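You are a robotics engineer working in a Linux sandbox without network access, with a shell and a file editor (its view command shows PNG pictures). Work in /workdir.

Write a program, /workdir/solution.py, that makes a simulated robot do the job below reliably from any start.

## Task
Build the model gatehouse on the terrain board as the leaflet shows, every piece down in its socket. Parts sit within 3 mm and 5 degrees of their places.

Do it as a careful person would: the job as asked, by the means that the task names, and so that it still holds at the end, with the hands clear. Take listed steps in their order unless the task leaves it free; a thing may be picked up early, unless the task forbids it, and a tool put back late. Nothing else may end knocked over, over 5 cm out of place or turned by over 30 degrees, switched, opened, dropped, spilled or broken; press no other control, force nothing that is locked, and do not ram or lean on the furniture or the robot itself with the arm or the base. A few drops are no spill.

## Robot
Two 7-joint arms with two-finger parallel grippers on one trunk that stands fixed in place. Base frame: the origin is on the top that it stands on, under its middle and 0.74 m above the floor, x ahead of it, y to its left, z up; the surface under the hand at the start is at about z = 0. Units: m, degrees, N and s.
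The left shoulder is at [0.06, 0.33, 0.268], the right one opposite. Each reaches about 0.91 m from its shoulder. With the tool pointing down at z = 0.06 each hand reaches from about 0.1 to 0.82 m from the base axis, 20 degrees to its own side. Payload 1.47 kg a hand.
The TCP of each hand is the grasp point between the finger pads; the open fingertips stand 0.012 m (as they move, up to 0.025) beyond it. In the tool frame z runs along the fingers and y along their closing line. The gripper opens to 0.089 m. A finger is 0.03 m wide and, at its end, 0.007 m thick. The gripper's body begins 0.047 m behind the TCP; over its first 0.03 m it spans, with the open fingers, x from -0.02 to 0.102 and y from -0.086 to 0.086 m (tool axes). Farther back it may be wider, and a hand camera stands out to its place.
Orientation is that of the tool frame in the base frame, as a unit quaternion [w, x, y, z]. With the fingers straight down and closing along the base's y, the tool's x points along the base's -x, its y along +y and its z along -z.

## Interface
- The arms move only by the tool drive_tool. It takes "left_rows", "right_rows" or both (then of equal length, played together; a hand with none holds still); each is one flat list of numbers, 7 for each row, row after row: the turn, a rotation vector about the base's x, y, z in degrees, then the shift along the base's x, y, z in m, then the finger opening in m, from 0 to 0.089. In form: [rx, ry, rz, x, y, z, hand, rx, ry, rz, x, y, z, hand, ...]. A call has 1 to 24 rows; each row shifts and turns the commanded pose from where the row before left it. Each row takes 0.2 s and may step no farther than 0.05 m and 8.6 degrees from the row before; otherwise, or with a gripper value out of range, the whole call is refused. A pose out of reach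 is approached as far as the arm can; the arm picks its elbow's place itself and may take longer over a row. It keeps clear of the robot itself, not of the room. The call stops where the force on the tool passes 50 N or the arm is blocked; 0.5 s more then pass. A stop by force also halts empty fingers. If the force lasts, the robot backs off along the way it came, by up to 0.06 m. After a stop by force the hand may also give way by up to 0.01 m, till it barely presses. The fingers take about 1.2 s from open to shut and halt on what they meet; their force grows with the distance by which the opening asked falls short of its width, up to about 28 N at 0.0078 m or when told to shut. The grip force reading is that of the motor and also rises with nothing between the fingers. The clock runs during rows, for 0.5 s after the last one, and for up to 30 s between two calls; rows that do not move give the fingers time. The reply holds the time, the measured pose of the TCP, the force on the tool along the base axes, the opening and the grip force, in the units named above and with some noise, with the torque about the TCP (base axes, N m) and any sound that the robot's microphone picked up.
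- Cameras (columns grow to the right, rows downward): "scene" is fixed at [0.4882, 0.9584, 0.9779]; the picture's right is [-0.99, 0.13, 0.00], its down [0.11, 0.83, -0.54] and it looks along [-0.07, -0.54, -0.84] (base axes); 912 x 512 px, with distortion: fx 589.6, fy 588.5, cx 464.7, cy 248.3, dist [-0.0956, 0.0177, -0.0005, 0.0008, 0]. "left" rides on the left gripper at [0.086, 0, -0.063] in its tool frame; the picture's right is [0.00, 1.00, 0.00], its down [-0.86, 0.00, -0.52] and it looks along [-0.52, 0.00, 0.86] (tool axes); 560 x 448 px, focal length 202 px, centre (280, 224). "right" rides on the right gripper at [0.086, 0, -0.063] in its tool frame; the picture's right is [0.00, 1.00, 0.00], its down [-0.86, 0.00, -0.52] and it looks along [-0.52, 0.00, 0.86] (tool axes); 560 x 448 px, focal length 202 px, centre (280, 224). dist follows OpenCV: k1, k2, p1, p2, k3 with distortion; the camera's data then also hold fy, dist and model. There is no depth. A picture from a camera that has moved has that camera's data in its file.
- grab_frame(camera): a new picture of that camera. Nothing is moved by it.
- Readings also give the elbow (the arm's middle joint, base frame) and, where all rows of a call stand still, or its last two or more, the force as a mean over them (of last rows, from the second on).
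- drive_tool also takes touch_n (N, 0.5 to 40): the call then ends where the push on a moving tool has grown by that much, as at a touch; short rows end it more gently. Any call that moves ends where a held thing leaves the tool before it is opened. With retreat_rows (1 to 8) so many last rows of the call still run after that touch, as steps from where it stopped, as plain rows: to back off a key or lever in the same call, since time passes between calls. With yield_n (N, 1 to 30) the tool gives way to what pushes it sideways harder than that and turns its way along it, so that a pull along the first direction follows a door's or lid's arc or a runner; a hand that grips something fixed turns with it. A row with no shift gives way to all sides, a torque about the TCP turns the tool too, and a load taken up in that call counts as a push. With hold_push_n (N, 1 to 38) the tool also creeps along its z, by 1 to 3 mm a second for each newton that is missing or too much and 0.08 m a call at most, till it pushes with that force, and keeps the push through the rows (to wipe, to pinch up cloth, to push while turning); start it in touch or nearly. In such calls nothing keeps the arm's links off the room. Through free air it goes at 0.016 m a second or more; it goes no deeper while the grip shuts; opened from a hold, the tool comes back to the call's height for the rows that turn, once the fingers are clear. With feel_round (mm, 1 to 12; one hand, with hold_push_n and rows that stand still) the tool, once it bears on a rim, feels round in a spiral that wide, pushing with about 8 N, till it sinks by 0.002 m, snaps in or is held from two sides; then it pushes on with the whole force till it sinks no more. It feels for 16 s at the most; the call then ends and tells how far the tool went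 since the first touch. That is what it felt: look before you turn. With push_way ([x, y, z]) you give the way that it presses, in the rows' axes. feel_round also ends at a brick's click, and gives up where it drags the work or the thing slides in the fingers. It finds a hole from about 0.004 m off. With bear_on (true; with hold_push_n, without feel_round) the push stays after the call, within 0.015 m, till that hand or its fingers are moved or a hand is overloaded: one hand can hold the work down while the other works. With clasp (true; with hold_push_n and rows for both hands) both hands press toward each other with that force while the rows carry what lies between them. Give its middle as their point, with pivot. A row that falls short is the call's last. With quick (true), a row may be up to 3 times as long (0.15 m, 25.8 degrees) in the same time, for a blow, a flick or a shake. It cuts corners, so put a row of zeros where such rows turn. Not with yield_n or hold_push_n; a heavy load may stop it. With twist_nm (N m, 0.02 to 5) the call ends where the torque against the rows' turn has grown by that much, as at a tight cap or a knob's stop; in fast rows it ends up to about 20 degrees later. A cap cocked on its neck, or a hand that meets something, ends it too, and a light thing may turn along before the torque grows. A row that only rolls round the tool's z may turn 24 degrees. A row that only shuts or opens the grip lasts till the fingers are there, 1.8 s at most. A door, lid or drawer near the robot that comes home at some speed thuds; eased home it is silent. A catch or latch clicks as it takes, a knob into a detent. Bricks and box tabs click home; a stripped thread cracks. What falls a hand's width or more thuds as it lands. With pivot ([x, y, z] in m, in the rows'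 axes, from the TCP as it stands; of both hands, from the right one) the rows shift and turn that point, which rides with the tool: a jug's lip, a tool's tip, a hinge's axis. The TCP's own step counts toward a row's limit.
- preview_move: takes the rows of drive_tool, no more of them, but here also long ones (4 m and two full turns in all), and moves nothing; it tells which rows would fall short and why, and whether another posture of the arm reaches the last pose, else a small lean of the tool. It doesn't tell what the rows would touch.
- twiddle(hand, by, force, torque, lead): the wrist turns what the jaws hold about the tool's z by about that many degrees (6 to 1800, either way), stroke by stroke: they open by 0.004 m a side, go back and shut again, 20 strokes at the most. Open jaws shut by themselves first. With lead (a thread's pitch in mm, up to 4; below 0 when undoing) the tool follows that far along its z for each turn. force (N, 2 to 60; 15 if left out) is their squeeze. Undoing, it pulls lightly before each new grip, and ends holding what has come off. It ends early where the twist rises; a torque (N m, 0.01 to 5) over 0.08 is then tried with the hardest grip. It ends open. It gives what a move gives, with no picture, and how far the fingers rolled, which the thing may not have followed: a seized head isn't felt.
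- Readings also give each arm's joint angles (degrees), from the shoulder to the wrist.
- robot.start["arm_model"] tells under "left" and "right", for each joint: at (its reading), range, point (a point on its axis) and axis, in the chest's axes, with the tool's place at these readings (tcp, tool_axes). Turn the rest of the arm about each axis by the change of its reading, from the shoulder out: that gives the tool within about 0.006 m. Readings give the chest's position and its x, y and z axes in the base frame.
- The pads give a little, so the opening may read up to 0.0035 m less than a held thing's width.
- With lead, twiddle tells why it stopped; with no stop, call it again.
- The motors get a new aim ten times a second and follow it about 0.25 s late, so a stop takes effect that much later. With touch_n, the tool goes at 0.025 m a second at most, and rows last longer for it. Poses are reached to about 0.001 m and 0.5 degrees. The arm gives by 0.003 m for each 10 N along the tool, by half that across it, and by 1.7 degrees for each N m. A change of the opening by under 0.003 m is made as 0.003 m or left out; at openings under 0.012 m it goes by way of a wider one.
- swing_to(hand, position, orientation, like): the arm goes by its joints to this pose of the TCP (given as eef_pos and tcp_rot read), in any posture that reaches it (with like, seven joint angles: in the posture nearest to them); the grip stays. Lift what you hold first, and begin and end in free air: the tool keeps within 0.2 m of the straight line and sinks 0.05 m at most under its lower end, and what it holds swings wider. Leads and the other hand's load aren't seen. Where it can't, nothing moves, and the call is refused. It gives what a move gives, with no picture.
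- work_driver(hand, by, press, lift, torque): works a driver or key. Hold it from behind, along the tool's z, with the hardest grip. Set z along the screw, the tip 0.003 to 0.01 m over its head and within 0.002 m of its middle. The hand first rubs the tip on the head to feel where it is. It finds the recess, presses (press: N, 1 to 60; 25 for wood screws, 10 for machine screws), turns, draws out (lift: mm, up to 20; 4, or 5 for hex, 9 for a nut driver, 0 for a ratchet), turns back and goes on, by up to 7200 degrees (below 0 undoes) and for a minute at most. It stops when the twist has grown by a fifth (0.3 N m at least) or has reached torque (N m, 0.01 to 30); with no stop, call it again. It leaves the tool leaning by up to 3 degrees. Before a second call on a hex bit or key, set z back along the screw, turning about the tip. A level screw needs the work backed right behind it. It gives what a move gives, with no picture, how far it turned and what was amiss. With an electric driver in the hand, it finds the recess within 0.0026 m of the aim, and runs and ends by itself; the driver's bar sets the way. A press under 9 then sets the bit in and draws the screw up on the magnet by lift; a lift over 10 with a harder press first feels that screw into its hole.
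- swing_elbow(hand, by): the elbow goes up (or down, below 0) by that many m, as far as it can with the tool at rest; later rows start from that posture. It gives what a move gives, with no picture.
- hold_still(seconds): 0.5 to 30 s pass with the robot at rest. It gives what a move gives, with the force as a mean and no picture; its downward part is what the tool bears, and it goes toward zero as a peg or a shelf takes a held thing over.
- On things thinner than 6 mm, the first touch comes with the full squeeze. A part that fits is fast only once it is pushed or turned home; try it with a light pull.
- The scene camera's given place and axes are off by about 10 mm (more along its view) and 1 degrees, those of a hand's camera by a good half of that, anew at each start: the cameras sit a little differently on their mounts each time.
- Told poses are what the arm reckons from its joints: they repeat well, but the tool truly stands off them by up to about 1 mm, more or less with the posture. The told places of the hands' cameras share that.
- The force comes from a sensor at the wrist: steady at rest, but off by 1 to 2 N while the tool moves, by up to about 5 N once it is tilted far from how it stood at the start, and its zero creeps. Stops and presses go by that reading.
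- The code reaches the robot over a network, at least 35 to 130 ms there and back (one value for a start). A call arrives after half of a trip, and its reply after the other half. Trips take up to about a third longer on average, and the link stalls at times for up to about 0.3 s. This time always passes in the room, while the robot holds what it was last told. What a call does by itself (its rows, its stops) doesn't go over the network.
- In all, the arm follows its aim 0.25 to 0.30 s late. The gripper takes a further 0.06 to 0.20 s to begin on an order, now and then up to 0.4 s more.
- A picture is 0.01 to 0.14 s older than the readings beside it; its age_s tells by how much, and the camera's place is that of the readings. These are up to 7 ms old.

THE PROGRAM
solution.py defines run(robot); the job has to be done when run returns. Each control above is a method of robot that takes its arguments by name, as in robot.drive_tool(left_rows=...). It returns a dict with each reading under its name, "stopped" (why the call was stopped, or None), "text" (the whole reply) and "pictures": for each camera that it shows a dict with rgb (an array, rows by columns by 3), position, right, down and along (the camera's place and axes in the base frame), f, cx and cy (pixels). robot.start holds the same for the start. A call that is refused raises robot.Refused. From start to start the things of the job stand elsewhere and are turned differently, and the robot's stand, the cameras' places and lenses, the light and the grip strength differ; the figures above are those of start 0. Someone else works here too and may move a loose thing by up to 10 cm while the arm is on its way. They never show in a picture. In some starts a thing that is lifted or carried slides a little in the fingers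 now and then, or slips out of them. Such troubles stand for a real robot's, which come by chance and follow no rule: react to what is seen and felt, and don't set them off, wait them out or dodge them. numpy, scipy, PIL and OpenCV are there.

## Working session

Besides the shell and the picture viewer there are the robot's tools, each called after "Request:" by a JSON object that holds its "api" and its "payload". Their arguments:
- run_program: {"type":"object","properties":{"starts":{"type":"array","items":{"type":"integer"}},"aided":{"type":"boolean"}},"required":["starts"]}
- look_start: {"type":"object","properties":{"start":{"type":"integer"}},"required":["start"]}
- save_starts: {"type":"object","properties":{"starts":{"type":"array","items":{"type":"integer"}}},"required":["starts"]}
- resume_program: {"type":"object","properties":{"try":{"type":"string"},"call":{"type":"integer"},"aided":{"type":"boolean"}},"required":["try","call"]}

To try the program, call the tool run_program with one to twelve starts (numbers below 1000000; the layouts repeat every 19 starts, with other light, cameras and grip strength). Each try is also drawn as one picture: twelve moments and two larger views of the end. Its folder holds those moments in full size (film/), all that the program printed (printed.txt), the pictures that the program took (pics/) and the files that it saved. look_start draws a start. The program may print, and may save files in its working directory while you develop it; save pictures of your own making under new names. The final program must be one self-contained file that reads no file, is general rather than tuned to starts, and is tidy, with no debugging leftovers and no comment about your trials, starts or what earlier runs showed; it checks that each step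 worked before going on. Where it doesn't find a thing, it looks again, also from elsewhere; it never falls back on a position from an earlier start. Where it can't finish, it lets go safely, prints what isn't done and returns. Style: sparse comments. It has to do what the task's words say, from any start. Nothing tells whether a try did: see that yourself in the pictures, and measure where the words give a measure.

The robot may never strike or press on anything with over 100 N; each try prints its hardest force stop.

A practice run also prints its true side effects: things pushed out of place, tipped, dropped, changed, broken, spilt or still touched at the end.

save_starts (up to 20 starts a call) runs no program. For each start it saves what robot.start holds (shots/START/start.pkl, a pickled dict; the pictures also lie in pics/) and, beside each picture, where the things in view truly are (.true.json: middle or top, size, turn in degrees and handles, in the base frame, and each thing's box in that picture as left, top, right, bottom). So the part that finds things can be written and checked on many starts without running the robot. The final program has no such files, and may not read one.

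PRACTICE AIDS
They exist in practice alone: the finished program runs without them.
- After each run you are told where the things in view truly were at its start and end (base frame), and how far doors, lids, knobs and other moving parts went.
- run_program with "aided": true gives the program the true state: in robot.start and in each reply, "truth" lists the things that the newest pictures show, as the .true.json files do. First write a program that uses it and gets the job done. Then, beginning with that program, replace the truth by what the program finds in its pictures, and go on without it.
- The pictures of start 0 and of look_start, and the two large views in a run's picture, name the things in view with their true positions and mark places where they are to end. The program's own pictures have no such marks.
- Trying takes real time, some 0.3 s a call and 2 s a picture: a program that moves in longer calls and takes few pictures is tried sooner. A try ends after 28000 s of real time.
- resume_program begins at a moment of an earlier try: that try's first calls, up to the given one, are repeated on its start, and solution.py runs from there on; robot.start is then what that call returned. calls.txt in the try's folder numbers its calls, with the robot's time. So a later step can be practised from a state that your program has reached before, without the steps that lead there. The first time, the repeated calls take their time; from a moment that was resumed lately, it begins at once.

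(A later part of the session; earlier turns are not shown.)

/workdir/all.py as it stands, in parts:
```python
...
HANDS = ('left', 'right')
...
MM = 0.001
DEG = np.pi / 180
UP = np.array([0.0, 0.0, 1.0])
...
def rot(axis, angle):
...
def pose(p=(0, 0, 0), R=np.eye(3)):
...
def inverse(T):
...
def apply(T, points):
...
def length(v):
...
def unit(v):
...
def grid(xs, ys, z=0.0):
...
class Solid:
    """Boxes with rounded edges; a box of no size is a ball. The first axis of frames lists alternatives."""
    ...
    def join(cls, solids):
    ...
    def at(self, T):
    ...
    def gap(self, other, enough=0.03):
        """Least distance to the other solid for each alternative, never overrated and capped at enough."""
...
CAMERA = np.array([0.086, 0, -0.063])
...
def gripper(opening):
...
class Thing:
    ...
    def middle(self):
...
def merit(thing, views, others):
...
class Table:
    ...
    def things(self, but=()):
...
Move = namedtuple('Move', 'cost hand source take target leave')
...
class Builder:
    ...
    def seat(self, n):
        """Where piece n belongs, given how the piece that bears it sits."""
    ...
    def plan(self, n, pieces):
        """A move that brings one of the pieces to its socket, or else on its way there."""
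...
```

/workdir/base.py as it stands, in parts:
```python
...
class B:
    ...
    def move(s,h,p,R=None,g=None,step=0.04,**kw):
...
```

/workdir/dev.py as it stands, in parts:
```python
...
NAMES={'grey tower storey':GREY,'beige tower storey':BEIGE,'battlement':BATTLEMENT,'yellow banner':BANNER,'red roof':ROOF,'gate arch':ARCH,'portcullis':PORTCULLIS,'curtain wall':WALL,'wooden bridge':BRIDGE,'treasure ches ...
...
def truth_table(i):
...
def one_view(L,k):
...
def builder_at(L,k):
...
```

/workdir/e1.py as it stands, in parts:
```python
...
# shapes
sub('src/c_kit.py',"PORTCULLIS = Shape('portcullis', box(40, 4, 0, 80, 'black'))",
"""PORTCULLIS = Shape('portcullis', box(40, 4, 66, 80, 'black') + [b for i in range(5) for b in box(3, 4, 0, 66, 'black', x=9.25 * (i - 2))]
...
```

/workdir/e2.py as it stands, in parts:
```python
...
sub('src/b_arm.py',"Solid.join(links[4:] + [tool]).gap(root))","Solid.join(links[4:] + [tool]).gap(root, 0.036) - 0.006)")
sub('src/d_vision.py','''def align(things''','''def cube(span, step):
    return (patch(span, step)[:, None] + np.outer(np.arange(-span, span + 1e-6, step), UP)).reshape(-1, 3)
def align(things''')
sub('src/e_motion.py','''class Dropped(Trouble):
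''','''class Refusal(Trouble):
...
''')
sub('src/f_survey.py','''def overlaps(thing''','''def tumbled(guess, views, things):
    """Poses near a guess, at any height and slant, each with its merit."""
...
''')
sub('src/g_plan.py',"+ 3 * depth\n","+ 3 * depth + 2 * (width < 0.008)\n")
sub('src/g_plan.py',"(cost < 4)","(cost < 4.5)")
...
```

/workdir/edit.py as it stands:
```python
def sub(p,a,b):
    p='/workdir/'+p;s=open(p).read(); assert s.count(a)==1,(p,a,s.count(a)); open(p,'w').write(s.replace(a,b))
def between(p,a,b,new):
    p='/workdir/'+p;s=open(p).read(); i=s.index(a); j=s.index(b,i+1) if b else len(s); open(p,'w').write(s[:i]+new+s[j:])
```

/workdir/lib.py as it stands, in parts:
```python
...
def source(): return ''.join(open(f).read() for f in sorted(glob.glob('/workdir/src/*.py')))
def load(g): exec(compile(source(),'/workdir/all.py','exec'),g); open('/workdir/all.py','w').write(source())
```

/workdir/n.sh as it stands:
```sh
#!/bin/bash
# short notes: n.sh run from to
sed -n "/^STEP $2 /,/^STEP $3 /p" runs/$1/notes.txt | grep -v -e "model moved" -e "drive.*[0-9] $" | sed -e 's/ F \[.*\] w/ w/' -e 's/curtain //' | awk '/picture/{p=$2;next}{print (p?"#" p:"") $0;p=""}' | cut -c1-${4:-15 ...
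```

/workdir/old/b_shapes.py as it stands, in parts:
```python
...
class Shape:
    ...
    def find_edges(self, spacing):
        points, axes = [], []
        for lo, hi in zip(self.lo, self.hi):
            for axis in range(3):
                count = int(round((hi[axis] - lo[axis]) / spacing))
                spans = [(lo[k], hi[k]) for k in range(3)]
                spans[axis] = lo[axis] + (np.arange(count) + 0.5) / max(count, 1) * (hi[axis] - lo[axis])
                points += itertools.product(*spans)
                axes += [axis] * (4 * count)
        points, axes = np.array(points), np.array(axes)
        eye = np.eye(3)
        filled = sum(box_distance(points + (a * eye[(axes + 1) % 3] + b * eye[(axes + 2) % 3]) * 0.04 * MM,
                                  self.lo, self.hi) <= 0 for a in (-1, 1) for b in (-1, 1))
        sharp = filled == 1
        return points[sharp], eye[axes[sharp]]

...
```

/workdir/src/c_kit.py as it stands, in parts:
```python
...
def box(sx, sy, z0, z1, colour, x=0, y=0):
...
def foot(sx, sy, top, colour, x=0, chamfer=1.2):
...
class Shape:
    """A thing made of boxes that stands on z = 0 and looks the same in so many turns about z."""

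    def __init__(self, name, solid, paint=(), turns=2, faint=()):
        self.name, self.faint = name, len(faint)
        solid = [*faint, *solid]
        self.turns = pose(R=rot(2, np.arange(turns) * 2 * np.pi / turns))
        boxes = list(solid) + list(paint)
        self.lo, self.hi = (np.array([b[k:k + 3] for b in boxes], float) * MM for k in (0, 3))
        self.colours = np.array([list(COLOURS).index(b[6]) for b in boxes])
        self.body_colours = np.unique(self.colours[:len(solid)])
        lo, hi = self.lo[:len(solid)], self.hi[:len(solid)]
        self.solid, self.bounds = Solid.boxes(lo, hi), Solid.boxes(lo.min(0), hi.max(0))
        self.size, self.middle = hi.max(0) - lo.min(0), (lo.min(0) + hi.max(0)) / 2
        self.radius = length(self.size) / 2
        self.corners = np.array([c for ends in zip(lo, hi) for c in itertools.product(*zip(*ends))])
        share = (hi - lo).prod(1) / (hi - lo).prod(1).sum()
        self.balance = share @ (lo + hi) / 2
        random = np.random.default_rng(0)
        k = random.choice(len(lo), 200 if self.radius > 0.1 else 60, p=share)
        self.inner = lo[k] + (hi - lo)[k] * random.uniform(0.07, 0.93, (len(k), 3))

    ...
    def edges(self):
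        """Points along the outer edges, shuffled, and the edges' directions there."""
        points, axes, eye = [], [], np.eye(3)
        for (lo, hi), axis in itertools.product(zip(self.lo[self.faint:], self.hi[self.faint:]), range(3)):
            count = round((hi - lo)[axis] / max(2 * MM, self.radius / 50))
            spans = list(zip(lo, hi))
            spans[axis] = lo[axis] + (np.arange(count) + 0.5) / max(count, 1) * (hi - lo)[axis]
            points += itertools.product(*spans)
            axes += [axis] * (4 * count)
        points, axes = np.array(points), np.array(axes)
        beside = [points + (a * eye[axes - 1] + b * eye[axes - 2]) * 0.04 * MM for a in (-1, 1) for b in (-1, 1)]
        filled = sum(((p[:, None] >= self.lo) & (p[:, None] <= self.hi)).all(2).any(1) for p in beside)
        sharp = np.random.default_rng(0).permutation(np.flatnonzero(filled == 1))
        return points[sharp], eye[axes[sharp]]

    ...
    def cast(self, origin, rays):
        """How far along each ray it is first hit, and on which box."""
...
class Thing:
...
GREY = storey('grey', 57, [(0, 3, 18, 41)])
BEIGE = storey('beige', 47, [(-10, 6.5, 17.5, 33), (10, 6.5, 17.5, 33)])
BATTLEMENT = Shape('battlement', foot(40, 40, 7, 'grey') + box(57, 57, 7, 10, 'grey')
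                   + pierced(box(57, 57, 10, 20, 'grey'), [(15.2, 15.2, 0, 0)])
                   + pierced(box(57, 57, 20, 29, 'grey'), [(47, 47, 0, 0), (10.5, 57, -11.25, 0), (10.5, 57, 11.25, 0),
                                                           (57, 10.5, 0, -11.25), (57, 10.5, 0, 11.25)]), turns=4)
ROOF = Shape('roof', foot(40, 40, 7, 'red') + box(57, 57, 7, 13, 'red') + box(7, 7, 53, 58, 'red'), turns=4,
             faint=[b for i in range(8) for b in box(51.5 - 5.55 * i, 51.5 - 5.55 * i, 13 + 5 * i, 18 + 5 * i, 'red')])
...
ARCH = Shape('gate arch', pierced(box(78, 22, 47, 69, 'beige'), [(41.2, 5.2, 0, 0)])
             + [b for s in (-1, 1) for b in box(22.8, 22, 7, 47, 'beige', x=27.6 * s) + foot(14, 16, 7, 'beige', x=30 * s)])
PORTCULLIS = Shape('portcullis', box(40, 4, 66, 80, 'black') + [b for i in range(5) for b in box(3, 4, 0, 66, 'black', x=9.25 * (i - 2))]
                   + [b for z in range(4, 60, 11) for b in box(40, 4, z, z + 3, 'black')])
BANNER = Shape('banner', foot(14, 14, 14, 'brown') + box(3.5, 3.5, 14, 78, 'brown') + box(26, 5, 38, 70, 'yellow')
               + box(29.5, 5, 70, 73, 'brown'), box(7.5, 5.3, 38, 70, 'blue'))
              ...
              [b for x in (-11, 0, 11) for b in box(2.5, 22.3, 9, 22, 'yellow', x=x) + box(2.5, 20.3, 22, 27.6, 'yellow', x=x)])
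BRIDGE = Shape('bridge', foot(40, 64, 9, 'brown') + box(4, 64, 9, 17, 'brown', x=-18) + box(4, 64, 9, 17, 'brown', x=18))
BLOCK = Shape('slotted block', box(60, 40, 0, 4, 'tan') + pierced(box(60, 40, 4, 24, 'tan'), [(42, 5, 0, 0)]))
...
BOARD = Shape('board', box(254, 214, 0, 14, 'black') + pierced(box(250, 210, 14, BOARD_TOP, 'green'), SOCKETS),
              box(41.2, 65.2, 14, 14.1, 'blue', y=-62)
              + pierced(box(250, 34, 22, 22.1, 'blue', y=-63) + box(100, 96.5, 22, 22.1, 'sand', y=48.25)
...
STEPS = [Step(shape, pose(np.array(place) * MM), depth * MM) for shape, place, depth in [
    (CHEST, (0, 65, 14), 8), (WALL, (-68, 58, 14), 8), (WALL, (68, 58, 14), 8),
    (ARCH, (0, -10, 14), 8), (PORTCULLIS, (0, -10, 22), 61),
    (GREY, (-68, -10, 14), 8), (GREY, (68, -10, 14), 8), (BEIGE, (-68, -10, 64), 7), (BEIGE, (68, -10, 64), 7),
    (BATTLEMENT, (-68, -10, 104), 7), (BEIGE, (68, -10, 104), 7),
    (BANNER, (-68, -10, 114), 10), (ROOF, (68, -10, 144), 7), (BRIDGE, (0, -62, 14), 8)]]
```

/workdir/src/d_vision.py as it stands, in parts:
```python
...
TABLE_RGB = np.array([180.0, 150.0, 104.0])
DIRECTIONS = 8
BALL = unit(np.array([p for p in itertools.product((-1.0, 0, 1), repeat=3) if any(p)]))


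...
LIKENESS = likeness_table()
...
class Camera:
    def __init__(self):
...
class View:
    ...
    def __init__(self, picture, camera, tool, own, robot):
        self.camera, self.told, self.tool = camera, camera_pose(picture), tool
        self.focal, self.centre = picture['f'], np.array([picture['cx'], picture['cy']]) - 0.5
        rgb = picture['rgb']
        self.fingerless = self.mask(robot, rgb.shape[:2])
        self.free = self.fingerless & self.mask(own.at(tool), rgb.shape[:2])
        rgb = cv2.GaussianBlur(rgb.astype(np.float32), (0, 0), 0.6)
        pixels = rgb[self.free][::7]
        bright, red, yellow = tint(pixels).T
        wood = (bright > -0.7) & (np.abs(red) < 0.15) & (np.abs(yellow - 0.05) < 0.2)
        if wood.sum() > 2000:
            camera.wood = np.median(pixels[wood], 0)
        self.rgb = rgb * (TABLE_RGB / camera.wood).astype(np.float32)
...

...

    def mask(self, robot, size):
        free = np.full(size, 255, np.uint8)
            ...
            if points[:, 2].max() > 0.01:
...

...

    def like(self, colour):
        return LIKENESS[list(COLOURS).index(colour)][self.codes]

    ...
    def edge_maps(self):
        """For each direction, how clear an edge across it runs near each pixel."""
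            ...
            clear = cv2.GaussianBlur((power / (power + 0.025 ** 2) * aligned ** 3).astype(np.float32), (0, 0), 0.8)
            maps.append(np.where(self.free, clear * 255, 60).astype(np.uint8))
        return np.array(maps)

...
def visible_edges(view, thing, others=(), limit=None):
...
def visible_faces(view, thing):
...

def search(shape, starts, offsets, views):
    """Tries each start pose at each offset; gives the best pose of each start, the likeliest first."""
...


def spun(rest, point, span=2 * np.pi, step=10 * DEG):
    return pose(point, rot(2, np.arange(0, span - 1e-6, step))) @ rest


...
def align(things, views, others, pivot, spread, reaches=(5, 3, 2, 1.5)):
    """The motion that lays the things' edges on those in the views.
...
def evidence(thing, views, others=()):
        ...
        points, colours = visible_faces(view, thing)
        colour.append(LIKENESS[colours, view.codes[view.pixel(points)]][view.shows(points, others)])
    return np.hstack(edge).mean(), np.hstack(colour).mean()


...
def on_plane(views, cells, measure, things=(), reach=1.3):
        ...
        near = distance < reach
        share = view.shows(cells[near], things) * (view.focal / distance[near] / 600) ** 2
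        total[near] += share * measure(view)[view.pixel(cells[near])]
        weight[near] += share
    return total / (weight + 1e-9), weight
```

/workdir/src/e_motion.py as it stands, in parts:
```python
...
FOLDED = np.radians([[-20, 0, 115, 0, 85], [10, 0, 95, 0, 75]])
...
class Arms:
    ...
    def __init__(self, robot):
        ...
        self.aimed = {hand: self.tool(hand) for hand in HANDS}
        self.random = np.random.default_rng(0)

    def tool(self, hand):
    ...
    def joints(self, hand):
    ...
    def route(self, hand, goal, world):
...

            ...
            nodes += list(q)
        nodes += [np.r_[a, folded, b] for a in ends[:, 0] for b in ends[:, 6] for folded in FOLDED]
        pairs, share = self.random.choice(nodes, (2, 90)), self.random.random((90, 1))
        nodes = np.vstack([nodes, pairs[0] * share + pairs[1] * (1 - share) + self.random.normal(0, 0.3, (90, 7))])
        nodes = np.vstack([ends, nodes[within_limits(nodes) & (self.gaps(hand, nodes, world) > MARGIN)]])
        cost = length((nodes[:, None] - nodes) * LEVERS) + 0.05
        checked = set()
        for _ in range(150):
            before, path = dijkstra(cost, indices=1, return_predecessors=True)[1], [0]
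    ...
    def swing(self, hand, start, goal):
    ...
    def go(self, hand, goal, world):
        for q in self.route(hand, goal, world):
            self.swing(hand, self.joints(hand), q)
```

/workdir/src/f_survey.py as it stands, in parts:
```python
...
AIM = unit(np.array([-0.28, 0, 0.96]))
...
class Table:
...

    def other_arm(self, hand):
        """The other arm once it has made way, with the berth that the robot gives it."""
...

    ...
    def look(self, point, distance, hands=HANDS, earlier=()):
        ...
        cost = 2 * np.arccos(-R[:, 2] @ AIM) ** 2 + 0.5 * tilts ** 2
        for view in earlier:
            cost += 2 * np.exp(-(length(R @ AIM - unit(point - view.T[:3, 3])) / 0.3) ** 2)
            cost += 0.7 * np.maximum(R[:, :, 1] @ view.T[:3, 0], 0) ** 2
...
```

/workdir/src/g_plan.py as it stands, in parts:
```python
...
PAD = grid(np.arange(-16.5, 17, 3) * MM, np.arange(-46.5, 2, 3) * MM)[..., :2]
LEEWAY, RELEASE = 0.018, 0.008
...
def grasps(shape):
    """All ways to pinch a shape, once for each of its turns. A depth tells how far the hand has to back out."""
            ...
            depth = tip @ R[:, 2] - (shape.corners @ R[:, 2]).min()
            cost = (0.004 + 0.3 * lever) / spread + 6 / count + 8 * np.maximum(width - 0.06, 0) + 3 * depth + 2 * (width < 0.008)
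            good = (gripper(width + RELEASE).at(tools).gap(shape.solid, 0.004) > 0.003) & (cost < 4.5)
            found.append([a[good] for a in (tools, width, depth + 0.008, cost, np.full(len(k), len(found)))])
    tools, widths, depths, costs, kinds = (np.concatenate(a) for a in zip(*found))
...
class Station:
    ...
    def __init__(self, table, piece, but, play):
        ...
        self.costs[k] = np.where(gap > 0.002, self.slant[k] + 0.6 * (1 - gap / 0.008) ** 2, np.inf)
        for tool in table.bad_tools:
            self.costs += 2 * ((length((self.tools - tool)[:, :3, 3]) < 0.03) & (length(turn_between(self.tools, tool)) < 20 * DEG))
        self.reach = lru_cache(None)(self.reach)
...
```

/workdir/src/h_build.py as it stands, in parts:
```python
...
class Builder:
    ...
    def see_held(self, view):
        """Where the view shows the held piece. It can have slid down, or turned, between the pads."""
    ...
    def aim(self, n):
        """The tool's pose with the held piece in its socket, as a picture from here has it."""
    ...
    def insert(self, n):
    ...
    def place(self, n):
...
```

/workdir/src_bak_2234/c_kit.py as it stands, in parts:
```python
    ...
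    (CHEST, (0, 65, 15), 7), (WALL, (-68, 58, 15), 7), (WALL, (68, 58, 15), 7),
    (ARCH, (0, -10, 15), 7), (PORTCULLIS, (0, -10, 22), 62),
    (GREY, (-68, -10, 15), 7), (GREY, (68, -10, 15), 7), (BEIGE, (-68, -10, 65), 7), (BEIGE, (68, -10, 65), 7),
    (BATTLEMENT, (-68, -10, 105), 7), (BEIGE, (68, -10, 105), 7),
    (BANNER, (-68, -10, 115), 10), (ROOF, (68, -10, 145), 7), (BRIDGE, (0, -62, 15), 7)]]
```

```bash
cd /workdir && export OMP_NUM_THREADS=1 && cat > /tmp/e.py <<'E'
import sys;sys.path.insert(0,'/workdir')
from edit import *
K='src/c_kit.py'
sub(K,"""    def __init__(self, name, solid, paint=(), turns=2, faint=()):
        self.name, self.faint = name, len(faint)
        solid = [*faint, *solid]
""","""    def __init__(self, name, solid, paint=(), turns=2):
        self.name = name
""")
sub(K,"zip(self.lo[self.faint:], self.hi[self.faint:])","zip(self.lo, self.hi)")
between(K,"ROOF = Shape","WALL = ","""ROOF = Shape('roof', foot(40, 40, 7, 'red') + box(57, 57, 7, 18, 'red')
             + [b for i in range(8) for b in box(51.5 - 6.3 * i, 51.5 - 6.3 * i, 18 + 5 * i, 23 + 5 * i, 'red')], turns=4)
""")
sub(K,"box(57, 57, 7, 10, 'grey')","box(57, 57, 7, 9, 'grey')")
sub(K,"box(57, 57, 10, 20, 'grey')","box(57, 57, 9, 20, 'grey')")
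between(K,"PORTCULLIS = Shape","BANNER = ","""PORTCULLIS = Shape('portcullis', box(40, 4, 67, 80, 'black')
                   + [b for i in range(5) for b in box(2.7, 4, 0, 67, 'black', x=9.25 * (i - 2))]
                   + [b for i in range(6) for b in box(39.7, 4, 4.9 + 11.1 * i, 7.3 + 11.1 * i, 'black')])
""")
sub(K,"foot(40, 64, 9, 'brown') + box(4, 64, 9, 17, 'brown', x=-18) + box(4, 64, 9, 17, 'brown', x=18)","foot(40, 64, 5.7, 'brown') + [b for x in (-18, 18) for b in box(4, 64, 5.7, 17, 'brown', x=x)]")
sub(K,"box(41.2, 65.2, 14, 14.1, 'blue', y=-62)","box(41.2, 65.2, 14, 18, 'blue', y=-62)")
between(K,"    (ARCH, (0, -10, 14), 8)",None,"""    (ARCH, (0, -10, 15), 7), (PORTCULLIS, (0, -10, 22), 62),
    (GREY, (-68, -10, 15), 7), (GREY, (68, -10, 15), 7), (BEIGE, (-68, -10, 65), 7), (BEIGE, (68, -10, 65), 7),
    (BATTLEMENT, (-68, -10, 105), 7), (BEIGE, (68, -10, 105), 7),
    (BANNER, (-68, -10, 114), 11), (ROOF, (68, -10, 145), 7), (BRIDGE, (0, -62, 18), 4)]]
""")
V='src/d_vision.py'
sub(V,"""        self.fingerless = self.mask(robot, rgb.shape[:2])
        self.free = self.fingerless & self.mask(own.at(tool), rgb.shape[:2])
""","""        self.depth = self.depth_of(robot, rgb.shape[:2])
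        self.depth = np.where(np.isinf(self.depth_of(own.at(tool), rgb.shape[:2])), self.depth, self.finger_depth())
        self.depth[:3] = self.depth[-3:] = self.depth[:, :3] = self.depth[:, -3:] = 0
        self.free = np.isinf(self.depth)
""")
between(V,"    def mask(self","    def like(","""    def depth_of(self, robot, size):
        \"\"\"How far each pixel sees before the robot may be in the way.\"\"\"
        depth = np.full(size, np.inf, np.float32)
        hulls = [apply(F, np.sign(BALL) * half + BALL * pad * 1.1)
                 for F, half, pad in zip(inverse(self.T) @ robot.frames[0], robot.halves, robot.pads)]
        for points in sorted(hulls, key=lambda points: -points[:, 2].min()):
            if points[:, 2].max() > 0.01:
                uv = points[:, :2] / np.maximum(points[:, 2:], 0.01) * self.focal + self.centre
                cv2.fillConvexPoly(depth, cv2.convexHull(uv.round().astype(np.int32)), max(points[:, 2].min(), 0))
        return np.where(cv2.erode(np.isinf(depth).astype(np.uint8), KERNEL), np.inf, cv2.erode(depth, KERNEL))

    def finger_depth(self):
        \"\"\"For each row, how far it is to the side of the fingers that faces the camera.\"\"\"
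        x, _, z = (inverse(self.tool) @ self.T)[:3]
        slopes = (np.arange(len(self.depth))[:, None] - self.centre[1]) / self.focal
        depth = (x[3] - 0.016) / np.maximum(-x[2] - slopes * x[1], 0.1)
        return (depth * (z[3] + depth * (z[2] + slopes * z[1]) > -0.038)).astype(np.float32)

    def project(self, points):
        T = self.T
        seen = (points - T[:3, 3]) @ T[:3, :3]
        return np.where(seen[..., 2:] > 0.01, seen[..., :2] / np.maximum(seen[..., 2:], 0.01) * self.focal + self.centre, -9)

    def pixel(self, points):
        \"\"\"Row and column of each point, and whether it lies in the picture and before the robot.\"\"\"
        uv, T = np.clip(self.project(points) + 0.5, 0, np.subtract(self.free.shape[::-1], 1)).astype(np.int32), self.T
        pixel = uv[..., 1], uv[..., 0]
        return pixel, np.abs(points @ T[:3, 2] - T[:3, 3] @ T[:3, 2]) < self.depth[pixel]

    def shows(self, points, things=()):
        seen, eye = self.pixel(points)[1], self.T[:3, 3]
        rays = points - eye
        for thing in things:
            k = np.flatnonzero(seen & (length(np.cross(unit(rays), thing.middle - eye)) < thing.shape.radius))
            if len(k):
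                hit = thing.shape.cast(apply(inverse(thing.T), eye), rays[k] @ thing.T[:3, :3])[0]
                seen[k] = hit > 1 - 0.5 * MM / length(rays[k])
        return seen

""")
sub(V,"DIRECTIONS = 8\n","DIRECTIONS = 8\nKERNEL = np.ones((5, 5), np.uint8)\n")
sub(V,"maps.append(np.where(self.free, clear * 255, 60).astype(np.uint8))","maps.append((clear * 255).astype(np.uint8))")
between(V,"def search(","def spun(",'''def search(shape, starts, offsets, views, others=()):
    """Tries each start pose at each offset; gives the best pose of each start, the likeliest first."""
    found = []
    for T in starts:
        thing, score = Thing(shape, T), np.zeros(len(offsets))
        for view in views:
            points, tangents = visible_edges(view, thing, others, 450 if shape.radius > 0.1 else 200)
            if len(points):
                normals = view.normals(points, tangents)
                way = np.round(np.arctan2(normals[:, 1], normals[:, 0]) / np.pi * DIRECTIONS).astype(int) % DIRECTIONS
                pixel, seen = view.pixel(points + offsets[:, None])
                score += np.where(seen, view.edge_maps[(way, *pixel)], 60).sum(1) / (255 * (len(points) + 3))
            points, colours = visible_faces(view, thing)
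            pixel, seen = view.pixel(points + offsets[:, None])
            seen &= view.shows(points, others) if others else True
            score += 0.7 * np.where(seen, LIKENESS[colours, view.codes[pixel]], 0.3).mean(1)
        found.append((score.max() / len(views), pose(offsets[score.argmax()]) @ T))
    return sorted(found, key=lambda f: -f[0])


''')
sub(V,"view.codes[view.pixel(points)]][view.shows","view.codes[view.pixel(points)[0]]][view.shows")
sub(V,"""        share = view.shows(cells[near], things) * (view.focal / distance[near] / 600) ** 2
        total[near] += share * measure(view)[view.pixel(cells[near])]
""","""        pixel = view.pixel(cells[near])[0]
        share = view.shows(cells[near], things) * view.free[pixel] * (view.focal / distance[near] / 600) ** 2
        total[near] += share * measure(view)[pixel]
""")
E
python3 /tmp/e.py && cat > t26.py <<'E'
# regression of see_held over logged carries
from dev import *
import sys,collections
verbose='-v' in sys.argv;only=[a[1:] for a in sys.argv if a[0]=='=']
stats=collections.defaultdict(list)
for d in [a for a in sys.argv[1:] if a[0] not in '-=']:
    L=pickle.load(open(d+'/log.pkl','rb'));b=None;prev=-9
    for k,s in enumerate(L['shots']):
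        h=s['held'][s['name']]
        if not h or 'held_fit' not in s or (only and h[0] not in only): continue
        if k!=prev+1: T=h[1].copy()
        prev=k
        b=builder_at(L,k);b.move=Move(0,s['name'],0,0,0,0);v=one_view(L,k);held=b.arms.held[s['name']];held.T=T.copy()
        for n,p in b.table.placed.items(): p.T[2,3]=STEPS[n].place[2,3]
        fit=b.see_held(v);D=inverse(v.tool)@fit.T@inverse(T);slid=not np.allclose(held.T,T);T=held.T.copy()
        tr=[t for t in s['truth'] or [] if length(np.array(t['centre'])-fit.middle)<.03 and NAMES.get(t['name']) is fit.shape]
        if not tr: continue
        e=(np.array(tr[0]['centre'])-fit.middle)@v.tool[:3,:3]*1000;tilt=np.degrees(np.arccos(min(fit.T[2,2],1)));m=merit(fit,[v],b.table.things())
        stats[h[0]].append([*e,tilt-tr[0]['tilt'],m,slid])
        if verbose or abs(e[0])>1.6 or abs(e[2])>2.2 or abs(tilt-tr[0]['tilt'])>2.5: print(d[5:],k,h[0],'SLID' if slid else 'kept',(D[:3,3]*1000).round(1),'err',e.round(1),'tilt',round(tilt,1),tr[0]['tilt'],'merit',round(m,2))
for n,a in stats.items():
    a=np.array(a);print(n,len(a),'mean',a[:,:4].mean(0).round(1),'sd',a[:,:4].std(0).round(1),'merit',np.percentile(a[:,4],[0,50]).round(2),'slides',int(a[:,5].sum()))
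E
python3 - <<'E'
from edit import *
B='src/h_build.py'
between(B,"    def see_held(","    def aim(",'''    def see_held(self, view):
        """Where the view shows the held piece. It can have slid down, or turned, between the pads."""
        held, tool, others = self.arms.held[self.move.hand], view.tool, self.table.things()
        sideways = unit(np.cross(tool[:3, 1], UP))
        pads = pose(apply(tool, 0.01 * UP), np.column_stack([sideways, tool[:3, 1], np.cross(sideways, tool[:3, 1])]))
        kept = tool @ held.T
        pitched = pads @ pose(R=rot(1, np.arange(-24, 25, 3) * DEG)) @ inverse(pads) @ kept
        fits = [Thing(held.shape, kept)]
        for starts, aside in (([kept], 0), (pitched, 0), (pitched, np.arange(-12, 13, 1.5))):
            slides = grid(aside * MM, np.arange(-30, 10) * MM).reshape(-1, 3) @ pads[:3, [0, 2, 1]].T
            fits.append(Thing(held.shape, search(held.shape, starts, slides, [view], others)[0][1]))
        for fit, (pitch, aside) in zip(fits, ((0.6, 0.2), (0.6, 0.1), (2, 0.1), (2, 1))):
            fit.T = align([fit], [view], others, pads, (0.3, pitch, 0.5, aside, 1, 1.5), (3, 2, 1.5)) @ fit.T
        worth = [merit(fit, [view], others) - doubt for fit, doubt in zip(fits, (0, 0.04, 0.13, 0.2))]
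        best = np.argmax(worth) if max(worth) > 0.35 else 0
        if best:
            held.T = inverse(tool) @ fits[best].T
        return fits[best]

''')
E
time python3 t26.py runs/014_start4 runs/014_start6 runs/014_start1 runs/012_start6 runs/012_start1 2>&1 | tail -50
```

```text
014_start6 42 curtain wall kept [-0.   0.2 -0.3] err [-2.   0.2  0.5] tilt 0.1 0 merit 0.8
014_start6 77 grey storey SLID [ 0.  -0.3  3.5] err [ 0.7  0.3 -1.6] tilt 0.1 4 merit 0.47
014_start6 171 roof kept [ 0.1 -0.3  1.4] err [-0.9  0.   2.3] tilt 0.3 1 merit 0.68
014_start6 173 roof kept [ 0.  -0.1  1.9] err [-0.6 -0.6  2.4] tilt 0.4 1 merit 0.74
014_start6 174 roof kept [ 0.  -0.3  1.8] err [-1.   0.5  2.5] tilt 0.2 1 merit 0.66
014_start6 175 roof kept [ 0.  -0.3  1.7] err [-1.4  0.1  2.7] tilt 0.2 1 merit 0.68
014_start6 177 roof kept [-0.   0.1 -0.4] err [-0.7 -0.   2.3] tilt 1.5 1 merit 0.78
012_start6 50 curtain wall kept [0.  0.2 0. ] err [-0.8 -1.   1.9] tilt 89.7 86 merit 0.38
012_start6 51 curtain wall kept [-0.   0.  -0.1] err [-1.2 -0.7  1.9] tilt 90.1 87 merit 0.37
012_start6 93 portcullis SLID [-6.9 -0.4 28. ] err [ -2.4   0.5 -21. ] tilt 8.4 2 merit 0.83
012_start6 94 portcullis kept [ 0.  -0.3  0. ] err [ -2.7   0.  -20.8] tilt 6.0 5 merit 0.75
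012_start6 95 portcullis kept [ 0.  -0.3  0. ] err [ -1.7   0.5 -21.4] tilt 6.0 5 merit 0.64
012_start6 96 portcullis SLID [ 0.9 -0.3  1. ] err [  2.2   0.5 -22.9] tilt 2.6 5 merit 0.87
012_start6 97 portcullis kept [-0.   0.4 -0. ] err [  1.6  -0.3 -23.1] tilt 4.6 3 merit 0.9
012_start6 98 portcullis kept [ 0.  -0.1 -0. ] err [  1.7   1.2 -23.3] tilt 26.3 19 merit 0.55
012_start1 59 portcullis kept [0.  0.5 0. ] err [ 5.6 -0.4 -0.4] tilt 0.4 0 merit 0.73
012_start1 60 portcullis kept [0.  0.5 0.1] err [ 5.8 -0.4 -0.3] tilt 0.3 0 merit 0.81
012_start1 61 portcullis kept [0.  0.3 0. ] err [ 6.2 -0.3 -0.3] tilt 0.4 1 merit 0.81
012_start1 62 portcullis kept [-0.   0.7  0. ] err [ 6.3 -0.3 -0.3] tilt 0.3 1 merit 0.81
012_start1 63 portcullis kept [-0.   0.3 -0. ] err [ 6.2 -0.1 -0.3] tilt 0.3 0 merit 0.81
012_start1 64 portcullis kept [-0.   0.9  0. ] err [ 6.2 -0.3 -0.3] tilt 0.3 0 merit 0.8
012_start1 65 portcullis kept [-0.   0.6 -0. ] err [ 5.7 -0.6 -0.4] tilt 0.4 1 merit 0.82
012_start1 66 portcullis kept [-0.   0.5 -0.1] err [ 5.8 -1.1  0.1] tilt 0.4 1 merit 0.81
012_start1 67 portcullis kept [-0.   0.5  0.2] err [ 6.  -0.5 -0.5] tilt 0.3 0 merit 0.8
012_start1 68 portcullis kept [0.  0.8 0. ] err [ 6.2 -0.4 -0.4] tilt 0.2 0 merit 0.81
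012_start1 69 portcullis kept [0.  0.5 0. ] err [ 5.4 -0.5 -0.4] tilt 0.3 0 merit 0.81
012_start1 70 portcullis kept [-0.   0.6 -0. ] err [ 5.6 -0.5 -0.5] tilt 0.3 0 merit 0.8
012_start1 71 portcullis kept [0.  0.7 0.1] err [ 6.  -0.2 -0.5] tilt 0.4 1 merit 0.63
012_start1 72 portcullis kept [ 0.   0.9 -0. ] err [ 5.7 -0.3 -0.5] tilt 0.3 1 merit 0.65
012_start1 73 portcullis kept [-0.   0.4 -0. ] err [ 5.8 -0.3 -0.2] tilt 0.3 0 merit 0.81
012_start1 74 portcullis kept [0.  0.6 0.2] err [ 5.9 -1.4 -0.7] tilt 0.4 0 merit 0.81
012_start1 75 portcullis kept [0.  0.7 0.1] err [ 5.5 -1.  -0.6] tilt 0.3 0 merit 0.8
012_start1 76 portcullis kept [-0.   0.6 -0.1] err [ 5.8 -0.7 -0.2] tilt 0.2 0 merit 0.82
012_start1 77 portcullis kept [-0.   0.6 -0. ] err [ 6.4 -0.4 -0.7] tilt 0.4 1 merit 0.82
012_start1 78 portcullis kept [-0.   0.3 -0.1] err [5.7 0.3 3.2] tilt 0.1 1 merit 0.8
012_start1 79 portcullis SLID [-0.  -0.  12.1] err [ 6.2  0.3 -9.2] tilt 0.1 1 merit 0.83
chest 17 mean [-0.2 -0.   0.5  0. ] sd [0.8 0.6 0.6 0.3] merit [0.58 0.65] slides 1
curtain wall 41 mean [-0.2 -0.1 -0.1  0.4] sd [0.8 0.4 0.7 0.7] merit [0.37 0.74] slides 4
gate arch 23 mean [ 0.1 -0.2 -0.4  0.2] sd [0.3 0.4 0.5 0.2] merit [0.54 0.68] slides 0
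portcullis 42 mean [ 3.  -0.2 -3.5  0.2] sd [3.  0.5 7.8 1.7] merit [0.55 0.81] slides 4
grey storey 34 mean [-0.1  0.   0.2  0.2] sd [0.5 0.3 0.5 0.8] merit [0.47 0.75] slides 3
beige storey 18 mean [-0.1 -0.1 -0.1  0.2] sd [0.6 0.4 0.3 0.1] merit [0.7  0.82] slides 0
battlement 6 mean [ 0.1  0.1 -0.5  0.1] sd [0.4 0.4 0.3 0.1] merit [0.78 0.82] slides 0
banner 6 mean [-0.1 -0.1 -0.6  0.3] sd [0.3 0.2 0.5 0. ] merit [0.58 0.66] slides 0
roof 76 mean [ 0.1 -0.2  0.  -0.2] sd [0.5 0.3 0.8 0.4] merit [0.66 0.85] slides 2
bridge 53 mean [-0.2  0.1 -0.2  0.2] sd [0.7 0.4 0.5 0.2] merit [0.   0.71] slides 1
real	1m46.033s
user	1m44.064s
sys	0m0.764s
```

```bash
cd /workdir && grep -n "def finger_depth\|KERNEL =" src/d_vision.py && grep -n "others = self.arms.held" src/h_build.py; cat t18.py; echo ------; cat t24.py; echo ------; cat t25.py
```

```text
5:KERNEL = np.ones((5, 5), np.uint8)
70:    def finger_depth(self):
75:        held, tool, others = self.arms.held[self.move.hand], view.tool, self.table.things()
from dev import *
import sys
for i in map(int,sys.argv[1:]):
    t=truth_table(i);t0=time.time();msg=[]
    for n,(shape,p,depth) in enumerate(STEPS):
        goal=Thing(shape,t.board.T@pose(np.array(p)*MM));target=Station(t,goal,[],RELEASE)
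        C=[x for x in t.loose if x.shape is shape]
        if not C: msg.append('?');t.placed[n]=goal;continue
        M=[(best_move(Station(t,x,[x],LEEWAY),target),x) for x in C];m,x=min(M,key=lambda a:a[0].cost if a[0] else 99)
        if m:
            g=grasps(shape).tools[m.take];tilt=np.degrees(np.arccos(-g[2,2]))*np.sign(g[2,0]);t.active=m.hand
            msg.append(f'{shape.name[:4]}:{m.hand[0]}{m.cost:.1f}'+(f'/{tilt:.0f}' if abs(tilt)>1 else ''))
        else: msg.append(f'{shape.name[:4]}:NONE{x.middle[:2].round(2)}')
        t.loose.remove(x);t.placed[n]=goal
    print(i,t.board.middle[:2].round(2),' '.join(msg),round(time.time()-t0),flush=True)
------
from dev import *
L=pickle.load(open('runs/012_start6/log.pkl','rb'))
b=builder_at(L,133);t=b.table
m,f=b.plan(4,[x for x in t.loose if x.shape is PORTCULLIS])
q=m.source.reach(m.hand,m.take).empty
print(m.hand,np.degrees(b.arms.joints('left')).round(),np.degrees(q).round())
r=b.arms.route('left',q,t.world('left'));print(np.degrees(r).round())
Q=np.linspace(b.arms.joints('left'),r[0],9);F=link_frames('left',Q);links=link_solids('left',F);tool=gripper(np.array(.089)).at(F[-1])
print(F[-1][:,:3,3].round(2))
for i,l in enumerate(links+[tool]):
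    print(i,[ (np.round(1000*l.gap(o,.1)).astype(int).tolist()) for o in ([STANDS['left']] if i>1 else [])+links[:max(i-1,0)]])
------
from dev import *
O=pickle.load(open('runs/013_start6/self.pkl','rb'))
A=['L3','L4','L5','palm','cam','fing'];B=['stand','L0','L1','L2']
n=0
for o in sorted(O,key=lambda o:o['P'].min()):
    P=o['P'];i,j=np.unravel_index(P.argmin(),P.shape)
    dq=None if o['got'] is None else np.abs(np.degrees(o['got']-o['q'])).max().round(1)
    odd=o['got'] is None or dq>2 or o['stopped'] or 'short' in o['pv']
    if odd or n<25: print(round(P.min()*1000),A[i],B[j],'q4',round(np.degrees(o['q'][3])),'q6',round(np.degrees(o['q'][5])),dq,(o['stopped'] or '')[:20],'|',o['pv'][:150].replace('\n',' '))
    n+=1
```

```bash
cd /workdir && export OMP_NUM_THREADS=1 && ./n.sh 014_start6 1 3 170; python3 t26.py runs/014_start6 -v "=curtain wall" | head -12 | cut -c1-120; grep -h -A3 TOUCH runs/014_start[46]/notes.txt | grep TOUCH | sed -e 's/.*miss \[[^,]*,[^,]*, \([^]]*\)\].*/\1/' | tr '\n' ' '
```

```text
STEP 1 wall t=243 right cost 0.8 at [0.5, 0.15, 0.03] grasp [0.0, 0.0, 42.6] z [0.0, 0.0, -1.0] final True
#38  sees wall True [0.0, 0.4, 0.0] -0.4 0.88
#39  sees wall True [-0.4, -0.4, 0.0] 0.4 0.89
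#40  held SLID [-0.0, -0.3, 6.2] [0.0, 0.1, -0.0] ev [0.85, 0.92] true-fit [-0.9, -0.1, -0.0] zspan 0.0
#41  held kept [-0.0, 0.2, -0.3] [0.1, -0.0, 0.0] ev [0.83, 0.91] true-fit [-1.3, -0.1, 0.3] zspan 0.0
  drive [-0.6, -0.1, -15.4] miss [-0.3, -0.2, 2.6] [-0.1, -0.2, -0.0] w 16.1 TOUCH
#42  held kept [-0.0, 0.2, -0.3] [0.1, 0.2, 0.0] ev [0.79, 0.91] true-fit [-2.0, 0.2, 0.5] zspan 0.0
#43  seated [1] of [1] merits [0.84]
STEP 2 wall t=289 right cost 0.9 at [0.35, -0.35, 0.03] grasp [0.0, 0.0, 42.6] z [0.0, 0.0, -1.0] final True
#44  sees wall True [0.3, -0.0, 0.0] -0.1 0.86
#45  sees wall True [-0.0, 0.6, 0.0] 0.2 0.8
#46  held kept [0.1, -0.5, -0.4] [0.1, -0.2, -0.1] ev [0.84, 0.92] true-fit [-0.2, 0.2, 0.1] zspan 0.0
#47  held kept [0.1, -0.2, 0.0] [0.1, -0.2, -0.0] ev [0.84, 0.91] true-fit [-0.3, -0.7, 0.2] zspan 1.0
  drive [-0.4, 0.3, -15.6] miss [0.7, 0.3, 2.5] [0.0, -0.1, 0.1] w 16.1 TOUCH
#48  held kept [0.1, -0.1, 0.4] [0.0, -0.2, 0.0] ev [0.72, 0.91] true-fit [-0.1, -0.5, -0.3] zspan 0.0
#49  seated [2] of [2] merits [0.81]
STEP 3 gate arch t=327 left cost 1.2 at [0.35, 0.5, 0.03] grasp [0.0, 0.0, 70.7] z [0.0, 0.0, -1.0] final True
014_start6 40 curtain wall SLID [-0.  -0.3  6.2] err [-0.9 -0.1 -0. ] tilt 0.2 0 merit 0.81
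014_start6 41 curtain wall kept [-0.   0.2 -0.3] err [-1.3 -0.1  0.3] tilt 0.2 0 merit 0.79
014_start6 42 curtain wall kept [-0.   0.2 -0.3] err [-2.   0.2  0.5] tilt 0.1 0 merit 0.8
014_start6 46 curtain wall kept [ 0.1 -0.5 -0.4] err [-0.2  0.2  0.1] tilt 0.4 0 merit 0.81
014_start6 47 curtain wall kept [ 0.1 -0.2  0. ] err [-0.3 -0.7  0.2] tilt 0.3 0 merit 0.8
014_start6 48 curtain wall kept [ 0.1 -0.1  0.4] err [-0.1 -0.5 -0.3] tilt 0.1 0 merit 0.73
curtain wall 6 mean [-0.8 -0.1  0.1  0.2] sd [0.7 0.3 0.2 0.1] merit [0.73 0.8 ] slides 1
4.1 8.5 2.3 2.1 3.2 3.7 3.5 3.8 3.5 3.1 2.1 2.9 0.9 7.9 9.7 9.3 8.9 8.5 9.5 8.8 9.2 7.5 8.7 6.5 9.7 8.8 11.7 8.7 10.3 8.8 11.1 8.3 10.5 7.1 9.3 5.1 2.5 2.6 2.5 9.1 10.2 3.5 63.9 63.6 63.7 1.5 8.5 7.7 12.5 7.8 8.7 10.5 9.8 10.6 3.8 3.3 3.5 3.1 2.6 2.5 1.9 1.4 15.4 5.1 5.8 10.8 1.9 6.2 7.4 8.2 5.8 12.0 8.2 9.3 9.1 10.2 9.7 9.4 8.0 9.1 6.0 7.0 9.6 8.1 7.5 9.6 5.4 
```

```bash
cd /workdir && export OMP_NUM_THREADS=1 && cat > /tmp/e.py <<'E'
import sys;sys.path.insert(0,'/workdir')
from edit import *
M='src/e_motion.py'
sub(M,"""        self.random = np.random.default_rng(0)
""","""        self.trails = {hand: [self.joints(hand)] for hand in HANDS}
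        self.random = np.random.default_rng(0)
""")
sub(M,"""        nodes += [np.r_[a, folded, b] for a in ends[:, 0] for b in ends[:, 6] for folded in FOLDED]
        pairs, share = self.random.choice(nodes, (2, 90)), self.random.random((90, 1))
        nodes = np.vstack([nodes, pairs[0] * share + pairs[1] * (1 - share) + self.random.normal(0, 0.3, (90, 7))])
""","""        nodes += [np.r_[a, folded, b] for a in ends[:, 0] for b in ends[:, 6] for folded in FOLDED]
        nodes += self.trails[hand][-12:]
        pairs, share = self.random.choice(nodes, (2, 90)), self.random.random((90, 1))
        nodes = np.vstack([nodes, pairs[0] * share + pairs[1] * (1 - share) + self.random.normal(0, 0.3, (90, 7))])
""")
sub(M,"for _ in range(150):","for _ in range(600):")
sub(M,"""            self.swing(hand, self.joints(hand), q)
""","""            self.swing(hand, self.joints(hand), q)
            self.trails[hand].append(q)
""")
G='src/g_plan.py'
sub(G,"""            cost = (0.004 + 0.3 * lever) / spread + 6 / count + 8 * np.maximum(width - 0.06, 0) + 3 * depth + 2 * (width < 0.008)
            good = (gripper(width + RELEASE).at(tools).gap(shape.solid, 0.004) > 0.003) & (cost < 4.5)
""","""            overlap = (touch * -PAD[..., 1]).max((1, 2))
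            cost = ((0.004 + 0.3 * lever) / spread + 6 / count + 0.003 / overlap + 3 * depth
                    + 8 * np.maximum(width - 0.06, 0) + 2 * (width < 0.008))
            good = (gripper(width + RELEASE).at(tools).gap(shape.solid, 0.004) > 0.003) & (cost < 5)
""")
sub(G,"""        for tool in table.bad_tools:
""","""        k = np.flatnonzero(np.isfinite(self.costs))
        eyes = (self.tools[k] @ np.r_[CAMERA, 1])[:, :3]
        for point in apply(piece.T, piece.shape.inner[:8]) + 0.012 * UP:
            self.costs[k] += 0.25 * table.hides(point, eyes, but)
        for tool in table.bad_tools:
""")
S='src/f_survey.py'
sub(S,"""    def other_arm(self""",'''    def hides(self, point, eyes, but=(), skip=0.008):
        """For each eye, whether a thing stands between it and the point."""
        ways = unit(eyes - point)[:, None] * np.arange(skip, 0.14, 0.008)[:, None]
        return Solid(pose(point + ways), 0.0).gap(Solid.join([thing.bounds for thing in self.things(but)]), 0.002) < 0

    def other_arm(self''')
sub(S,"""        for view in earlier:
            cost += 2 * np.exp""","""        if self.placed:
            cost += 1.5 * self.hides(point, point - R @ AIM, skip=0.045)
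        for view in earlier:
            cost += 2 * np.exp""")
E
python3 /tmp/e.py && cat > t18.py <<'E'
from dev import *
import sys
def fake_builder(t):
    b=Builder.__new__(Builder);b.table=t;b.arms=t.arms;return b
if __name__=='__main__':
  for i in map(int,sys.argv[1:]):
    t=truth_table(i);b=fake_builder(t);t0=time.time();msg=[]
    for n,(shape,p,depth) in enumerate(STEPS):
        C=[x for x in t.loose if x.shape is shape]
        for hop in range(3):
            if not C: msg.append('?');break
            try: m,final=b.plan(n,C)
            except Trouble: msg.append(f'{shape.name[:4]}:NONE{C[0].middle[:2].round(2)}');t.loose.remove(C[0]);break
            g=grasps(shape).tools[m.take];tilt=np.degrees(np.arccos(-g[2,2]))*np.sign(g[2,0]);t.active=m.hand
            msg.append(f'{shape.name[:4]}:{m.hand[0]}{m.cost:.1f}'+(f'/{tilt:.0f}' if abs(tilt)>1 else '')+('' if final else '>'))
            t.loose.remove(m.source.piece)
            if final: break
            t.loose.append(m.target.piece);C=[m.target.piece]
        t.placed[n]=Thing(shape,b.seat(n))
    print(i,' '.join(msg),round(time.time()-t0),flush=True)
E
(python3 t18.py 0 1 2 3 4 5 6 7 8 > o1.txt 2>&1 &  python3 t18.py 9 10 11 12 13 14 15 16 17 18 > o2.txt 2>&1; wait); cat o1.txt o2.txt
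```

```text
0 ches:l2.0 curt:l0.9 curt:r1.5 gate:l1.3 port:l3.7 grey:l1.6 grey:l1.9 beig:l0.8 beig:l0.9 batt:l1.0 beig:r1.1 bann:l3.1/30 roof:l1.8/-15 brid:l2.8 22
1 ches:r2.0 curt:r1.0 curt:l1.2 gate:l1.1 port:l3.8 grey:l1.8 grey:l1.8 beig:l0.8 beig:l0.9 batt:l1.0 beig:l1.9/-30 bann:l3.5/45 roof:l1.4 brid:l3.2 21
2 ches:l1.8 curt:l1.0 curt:l1.0 gate:l1.4/-15 port:l3.9 grey:l1.9 grey:l2.0 beig:l1.1 beig:l1.2 batt:l1.7/15 beig:l1.9/-30 bann:l2.9/-30 roof:l1.4 brid:l5.3/15 20
3 ches:r3.1/15 curt:l1.2 curt:l1.3 gate:l1.0 port:l3.8 grey:l1.7 grey:l1.8 beig:l0.9 beig:l0.9 batt:l1.1 beig:l1.7/-30 bann:l2.9/15 roof:l2.1/-15 brid:l3.3 20
4 ches:r1.7 curt:l1.1 curt:l1.2 gate:l1.2 port:l3.9 grey:l2.2 grey:l1.8 beig:l1.1 beig:l0.8 batt:l2.2/-30 beig:l1.0 bann:l2.9/-30 roof:l1.5 brid:l5.4 19
5 ches:l2.0 curt:l1.1 curt:l0.9 gate:l1.6/-15 port:l4.3 grey:l2.6 grey:r2.1 beig:l1.7/-15 beig:l1.3/-15 batt:l1.3/-15 beig:l2.0/-30 bann:l2.9/30 roof:l1.5 brid:l4.8/60> brid:l3.2/-90> brid:l3.3/-90> 117
6 ches:r1.7 curt:r0.8 curt:r1.0 gate:l1.4 port:l5.1/30 grey:l1.9 grey:l2.5/-15 beig:l0.8 beig:l0.8 batt:l0.9 beig:l1.5/-15 bann:r2.9/30 roof:r1.4 brid:r2.8 20
7 ches:r1.7 curt:r0.9 curt:r1.0 gate:l2.5/-15 port:r4.5 grey:r1.9 grey:r3.2/15 beig:r0.9 beig:r0.8 batt:r1.0 beig:r0.9 bann:r3.3/15 roof:r1.4 brid:r9.1/45> brid:r2.8 20
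8 ches:r1.6 curt:r0.9 curt:l1.2 gate:l1.2 port:l5.4/-30 grey:l1.7 grey:l1.7 beig:l0.8 beig:l0.9 batt:l1.0 beig:l1.0 bann:l2.9/15 roof:r1.7 brid:r3.9/30 18
9 ches:r1.8 curt:l1.3 curt:l3.2/-30 gate:l1.3 port:l3.9 grey:r2.2 grey:l2.6 beig:l1.1 beig:l0.9 batt:l1.2 beig:l1.2/-15 bann:l2.9/-30 roof:l1.4 brid:l4.9/-15 25
10 ches:r3.1/-15 curt:r0.9 curt:l1.3/-15 gate:l1.1 port:l3.8 grey:l1.8 grey:l2.4/-15 beig:l0.9 beig:l1.2 batt:l1.0 beig:r2.0/-15 bann:r3.1/30 roof:l2.3/-15 brid:r7.2> brid:l3.9 27
11 ches:l2.3/-15 curt:r2.3/15 curt:r5.4/60 gate:r2.2/-30 port:r3.9 grey:r1.7 grey:l2.0 beig:l0.8 beig:l1.7/30 batt:l0.8 beig:r2.0/30 bann:r2.9/30 roof:r1.3 brid:r2.6 20
12 ches:r2.0 curt:r1.0 curt:l2.3/-15 gate:l1.3/15 port:l4.3 grey:l1.8 grey:l1.7 beig:r1.2 beig:r1.4/-15 batt:r1.0 beig:l2.3/-30 bann:l3.3/30 roof:r1.7 brid:r2.7 23
13 ches:r2.0 curt:r0.9 curt:r1.9/-15 gate:r1.0 port:l4.4 grey:r2.1 grey:l3.6/-30 beig:l0.7 beig:l0.8 batt:l1.0 beig:r1.4/-15 bann:l3.3/30 roof:r1.6 brid:r3.1/-15 22
14 ches:l1.7 curt:l0.9 curt:l1.1 gate:l1.5/-15 port:l3.9 grey:l2.2 grey:l1.9 beig:l1.1 beig:l0.9 batt:l1.1 beig:l1.0 bann:l2.8/-30 roof:l1.7/-15 brid:l4.9/-15 20
15 ? curt:r1.2 curt:l1.3 gate:l1.4/-15 port:l4.1 grey:l2.7/15 grey:r3.4/15 beig:r1.1/-15 beig:r0.9 batt:r1.4/15 beig:l1.2 bann:l4.2/-30 roof:l1.4 brid:l3.8 21
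16 ches:r1.7 curt:r0.9 curt:l1.7 gate:l1.0 port:l3.8 grey:l1.7 grey:l1.8 beig:l0.8 beig:l0.8 batt:l1.0 beig:l0.9 bann:l2.9/30 roof:r2.2/-15 brid:l4.8 17
17 ? curt:l1.2 curt:r1.1 gate:l1.7/-15 port:l4.2 grey:l1.8 grey:l1.7 beig:l0.9 beig:l0.9 ? beig:l1.0 bann:l2.9/15 roof:l1.3 brid:l2.8 16
18 ches:r4.7/-30 curt:r1.2/-15 curt:l1.3 gate:l1.0 port:l3.8 grey:l1.9 grey:l2.2/-15 beig:l0.8 beig:l0.8 batt:l1.0 beig:r1.1 bann:l3.7/45 roof:r1.7 brid:r3.4/-15 19
```

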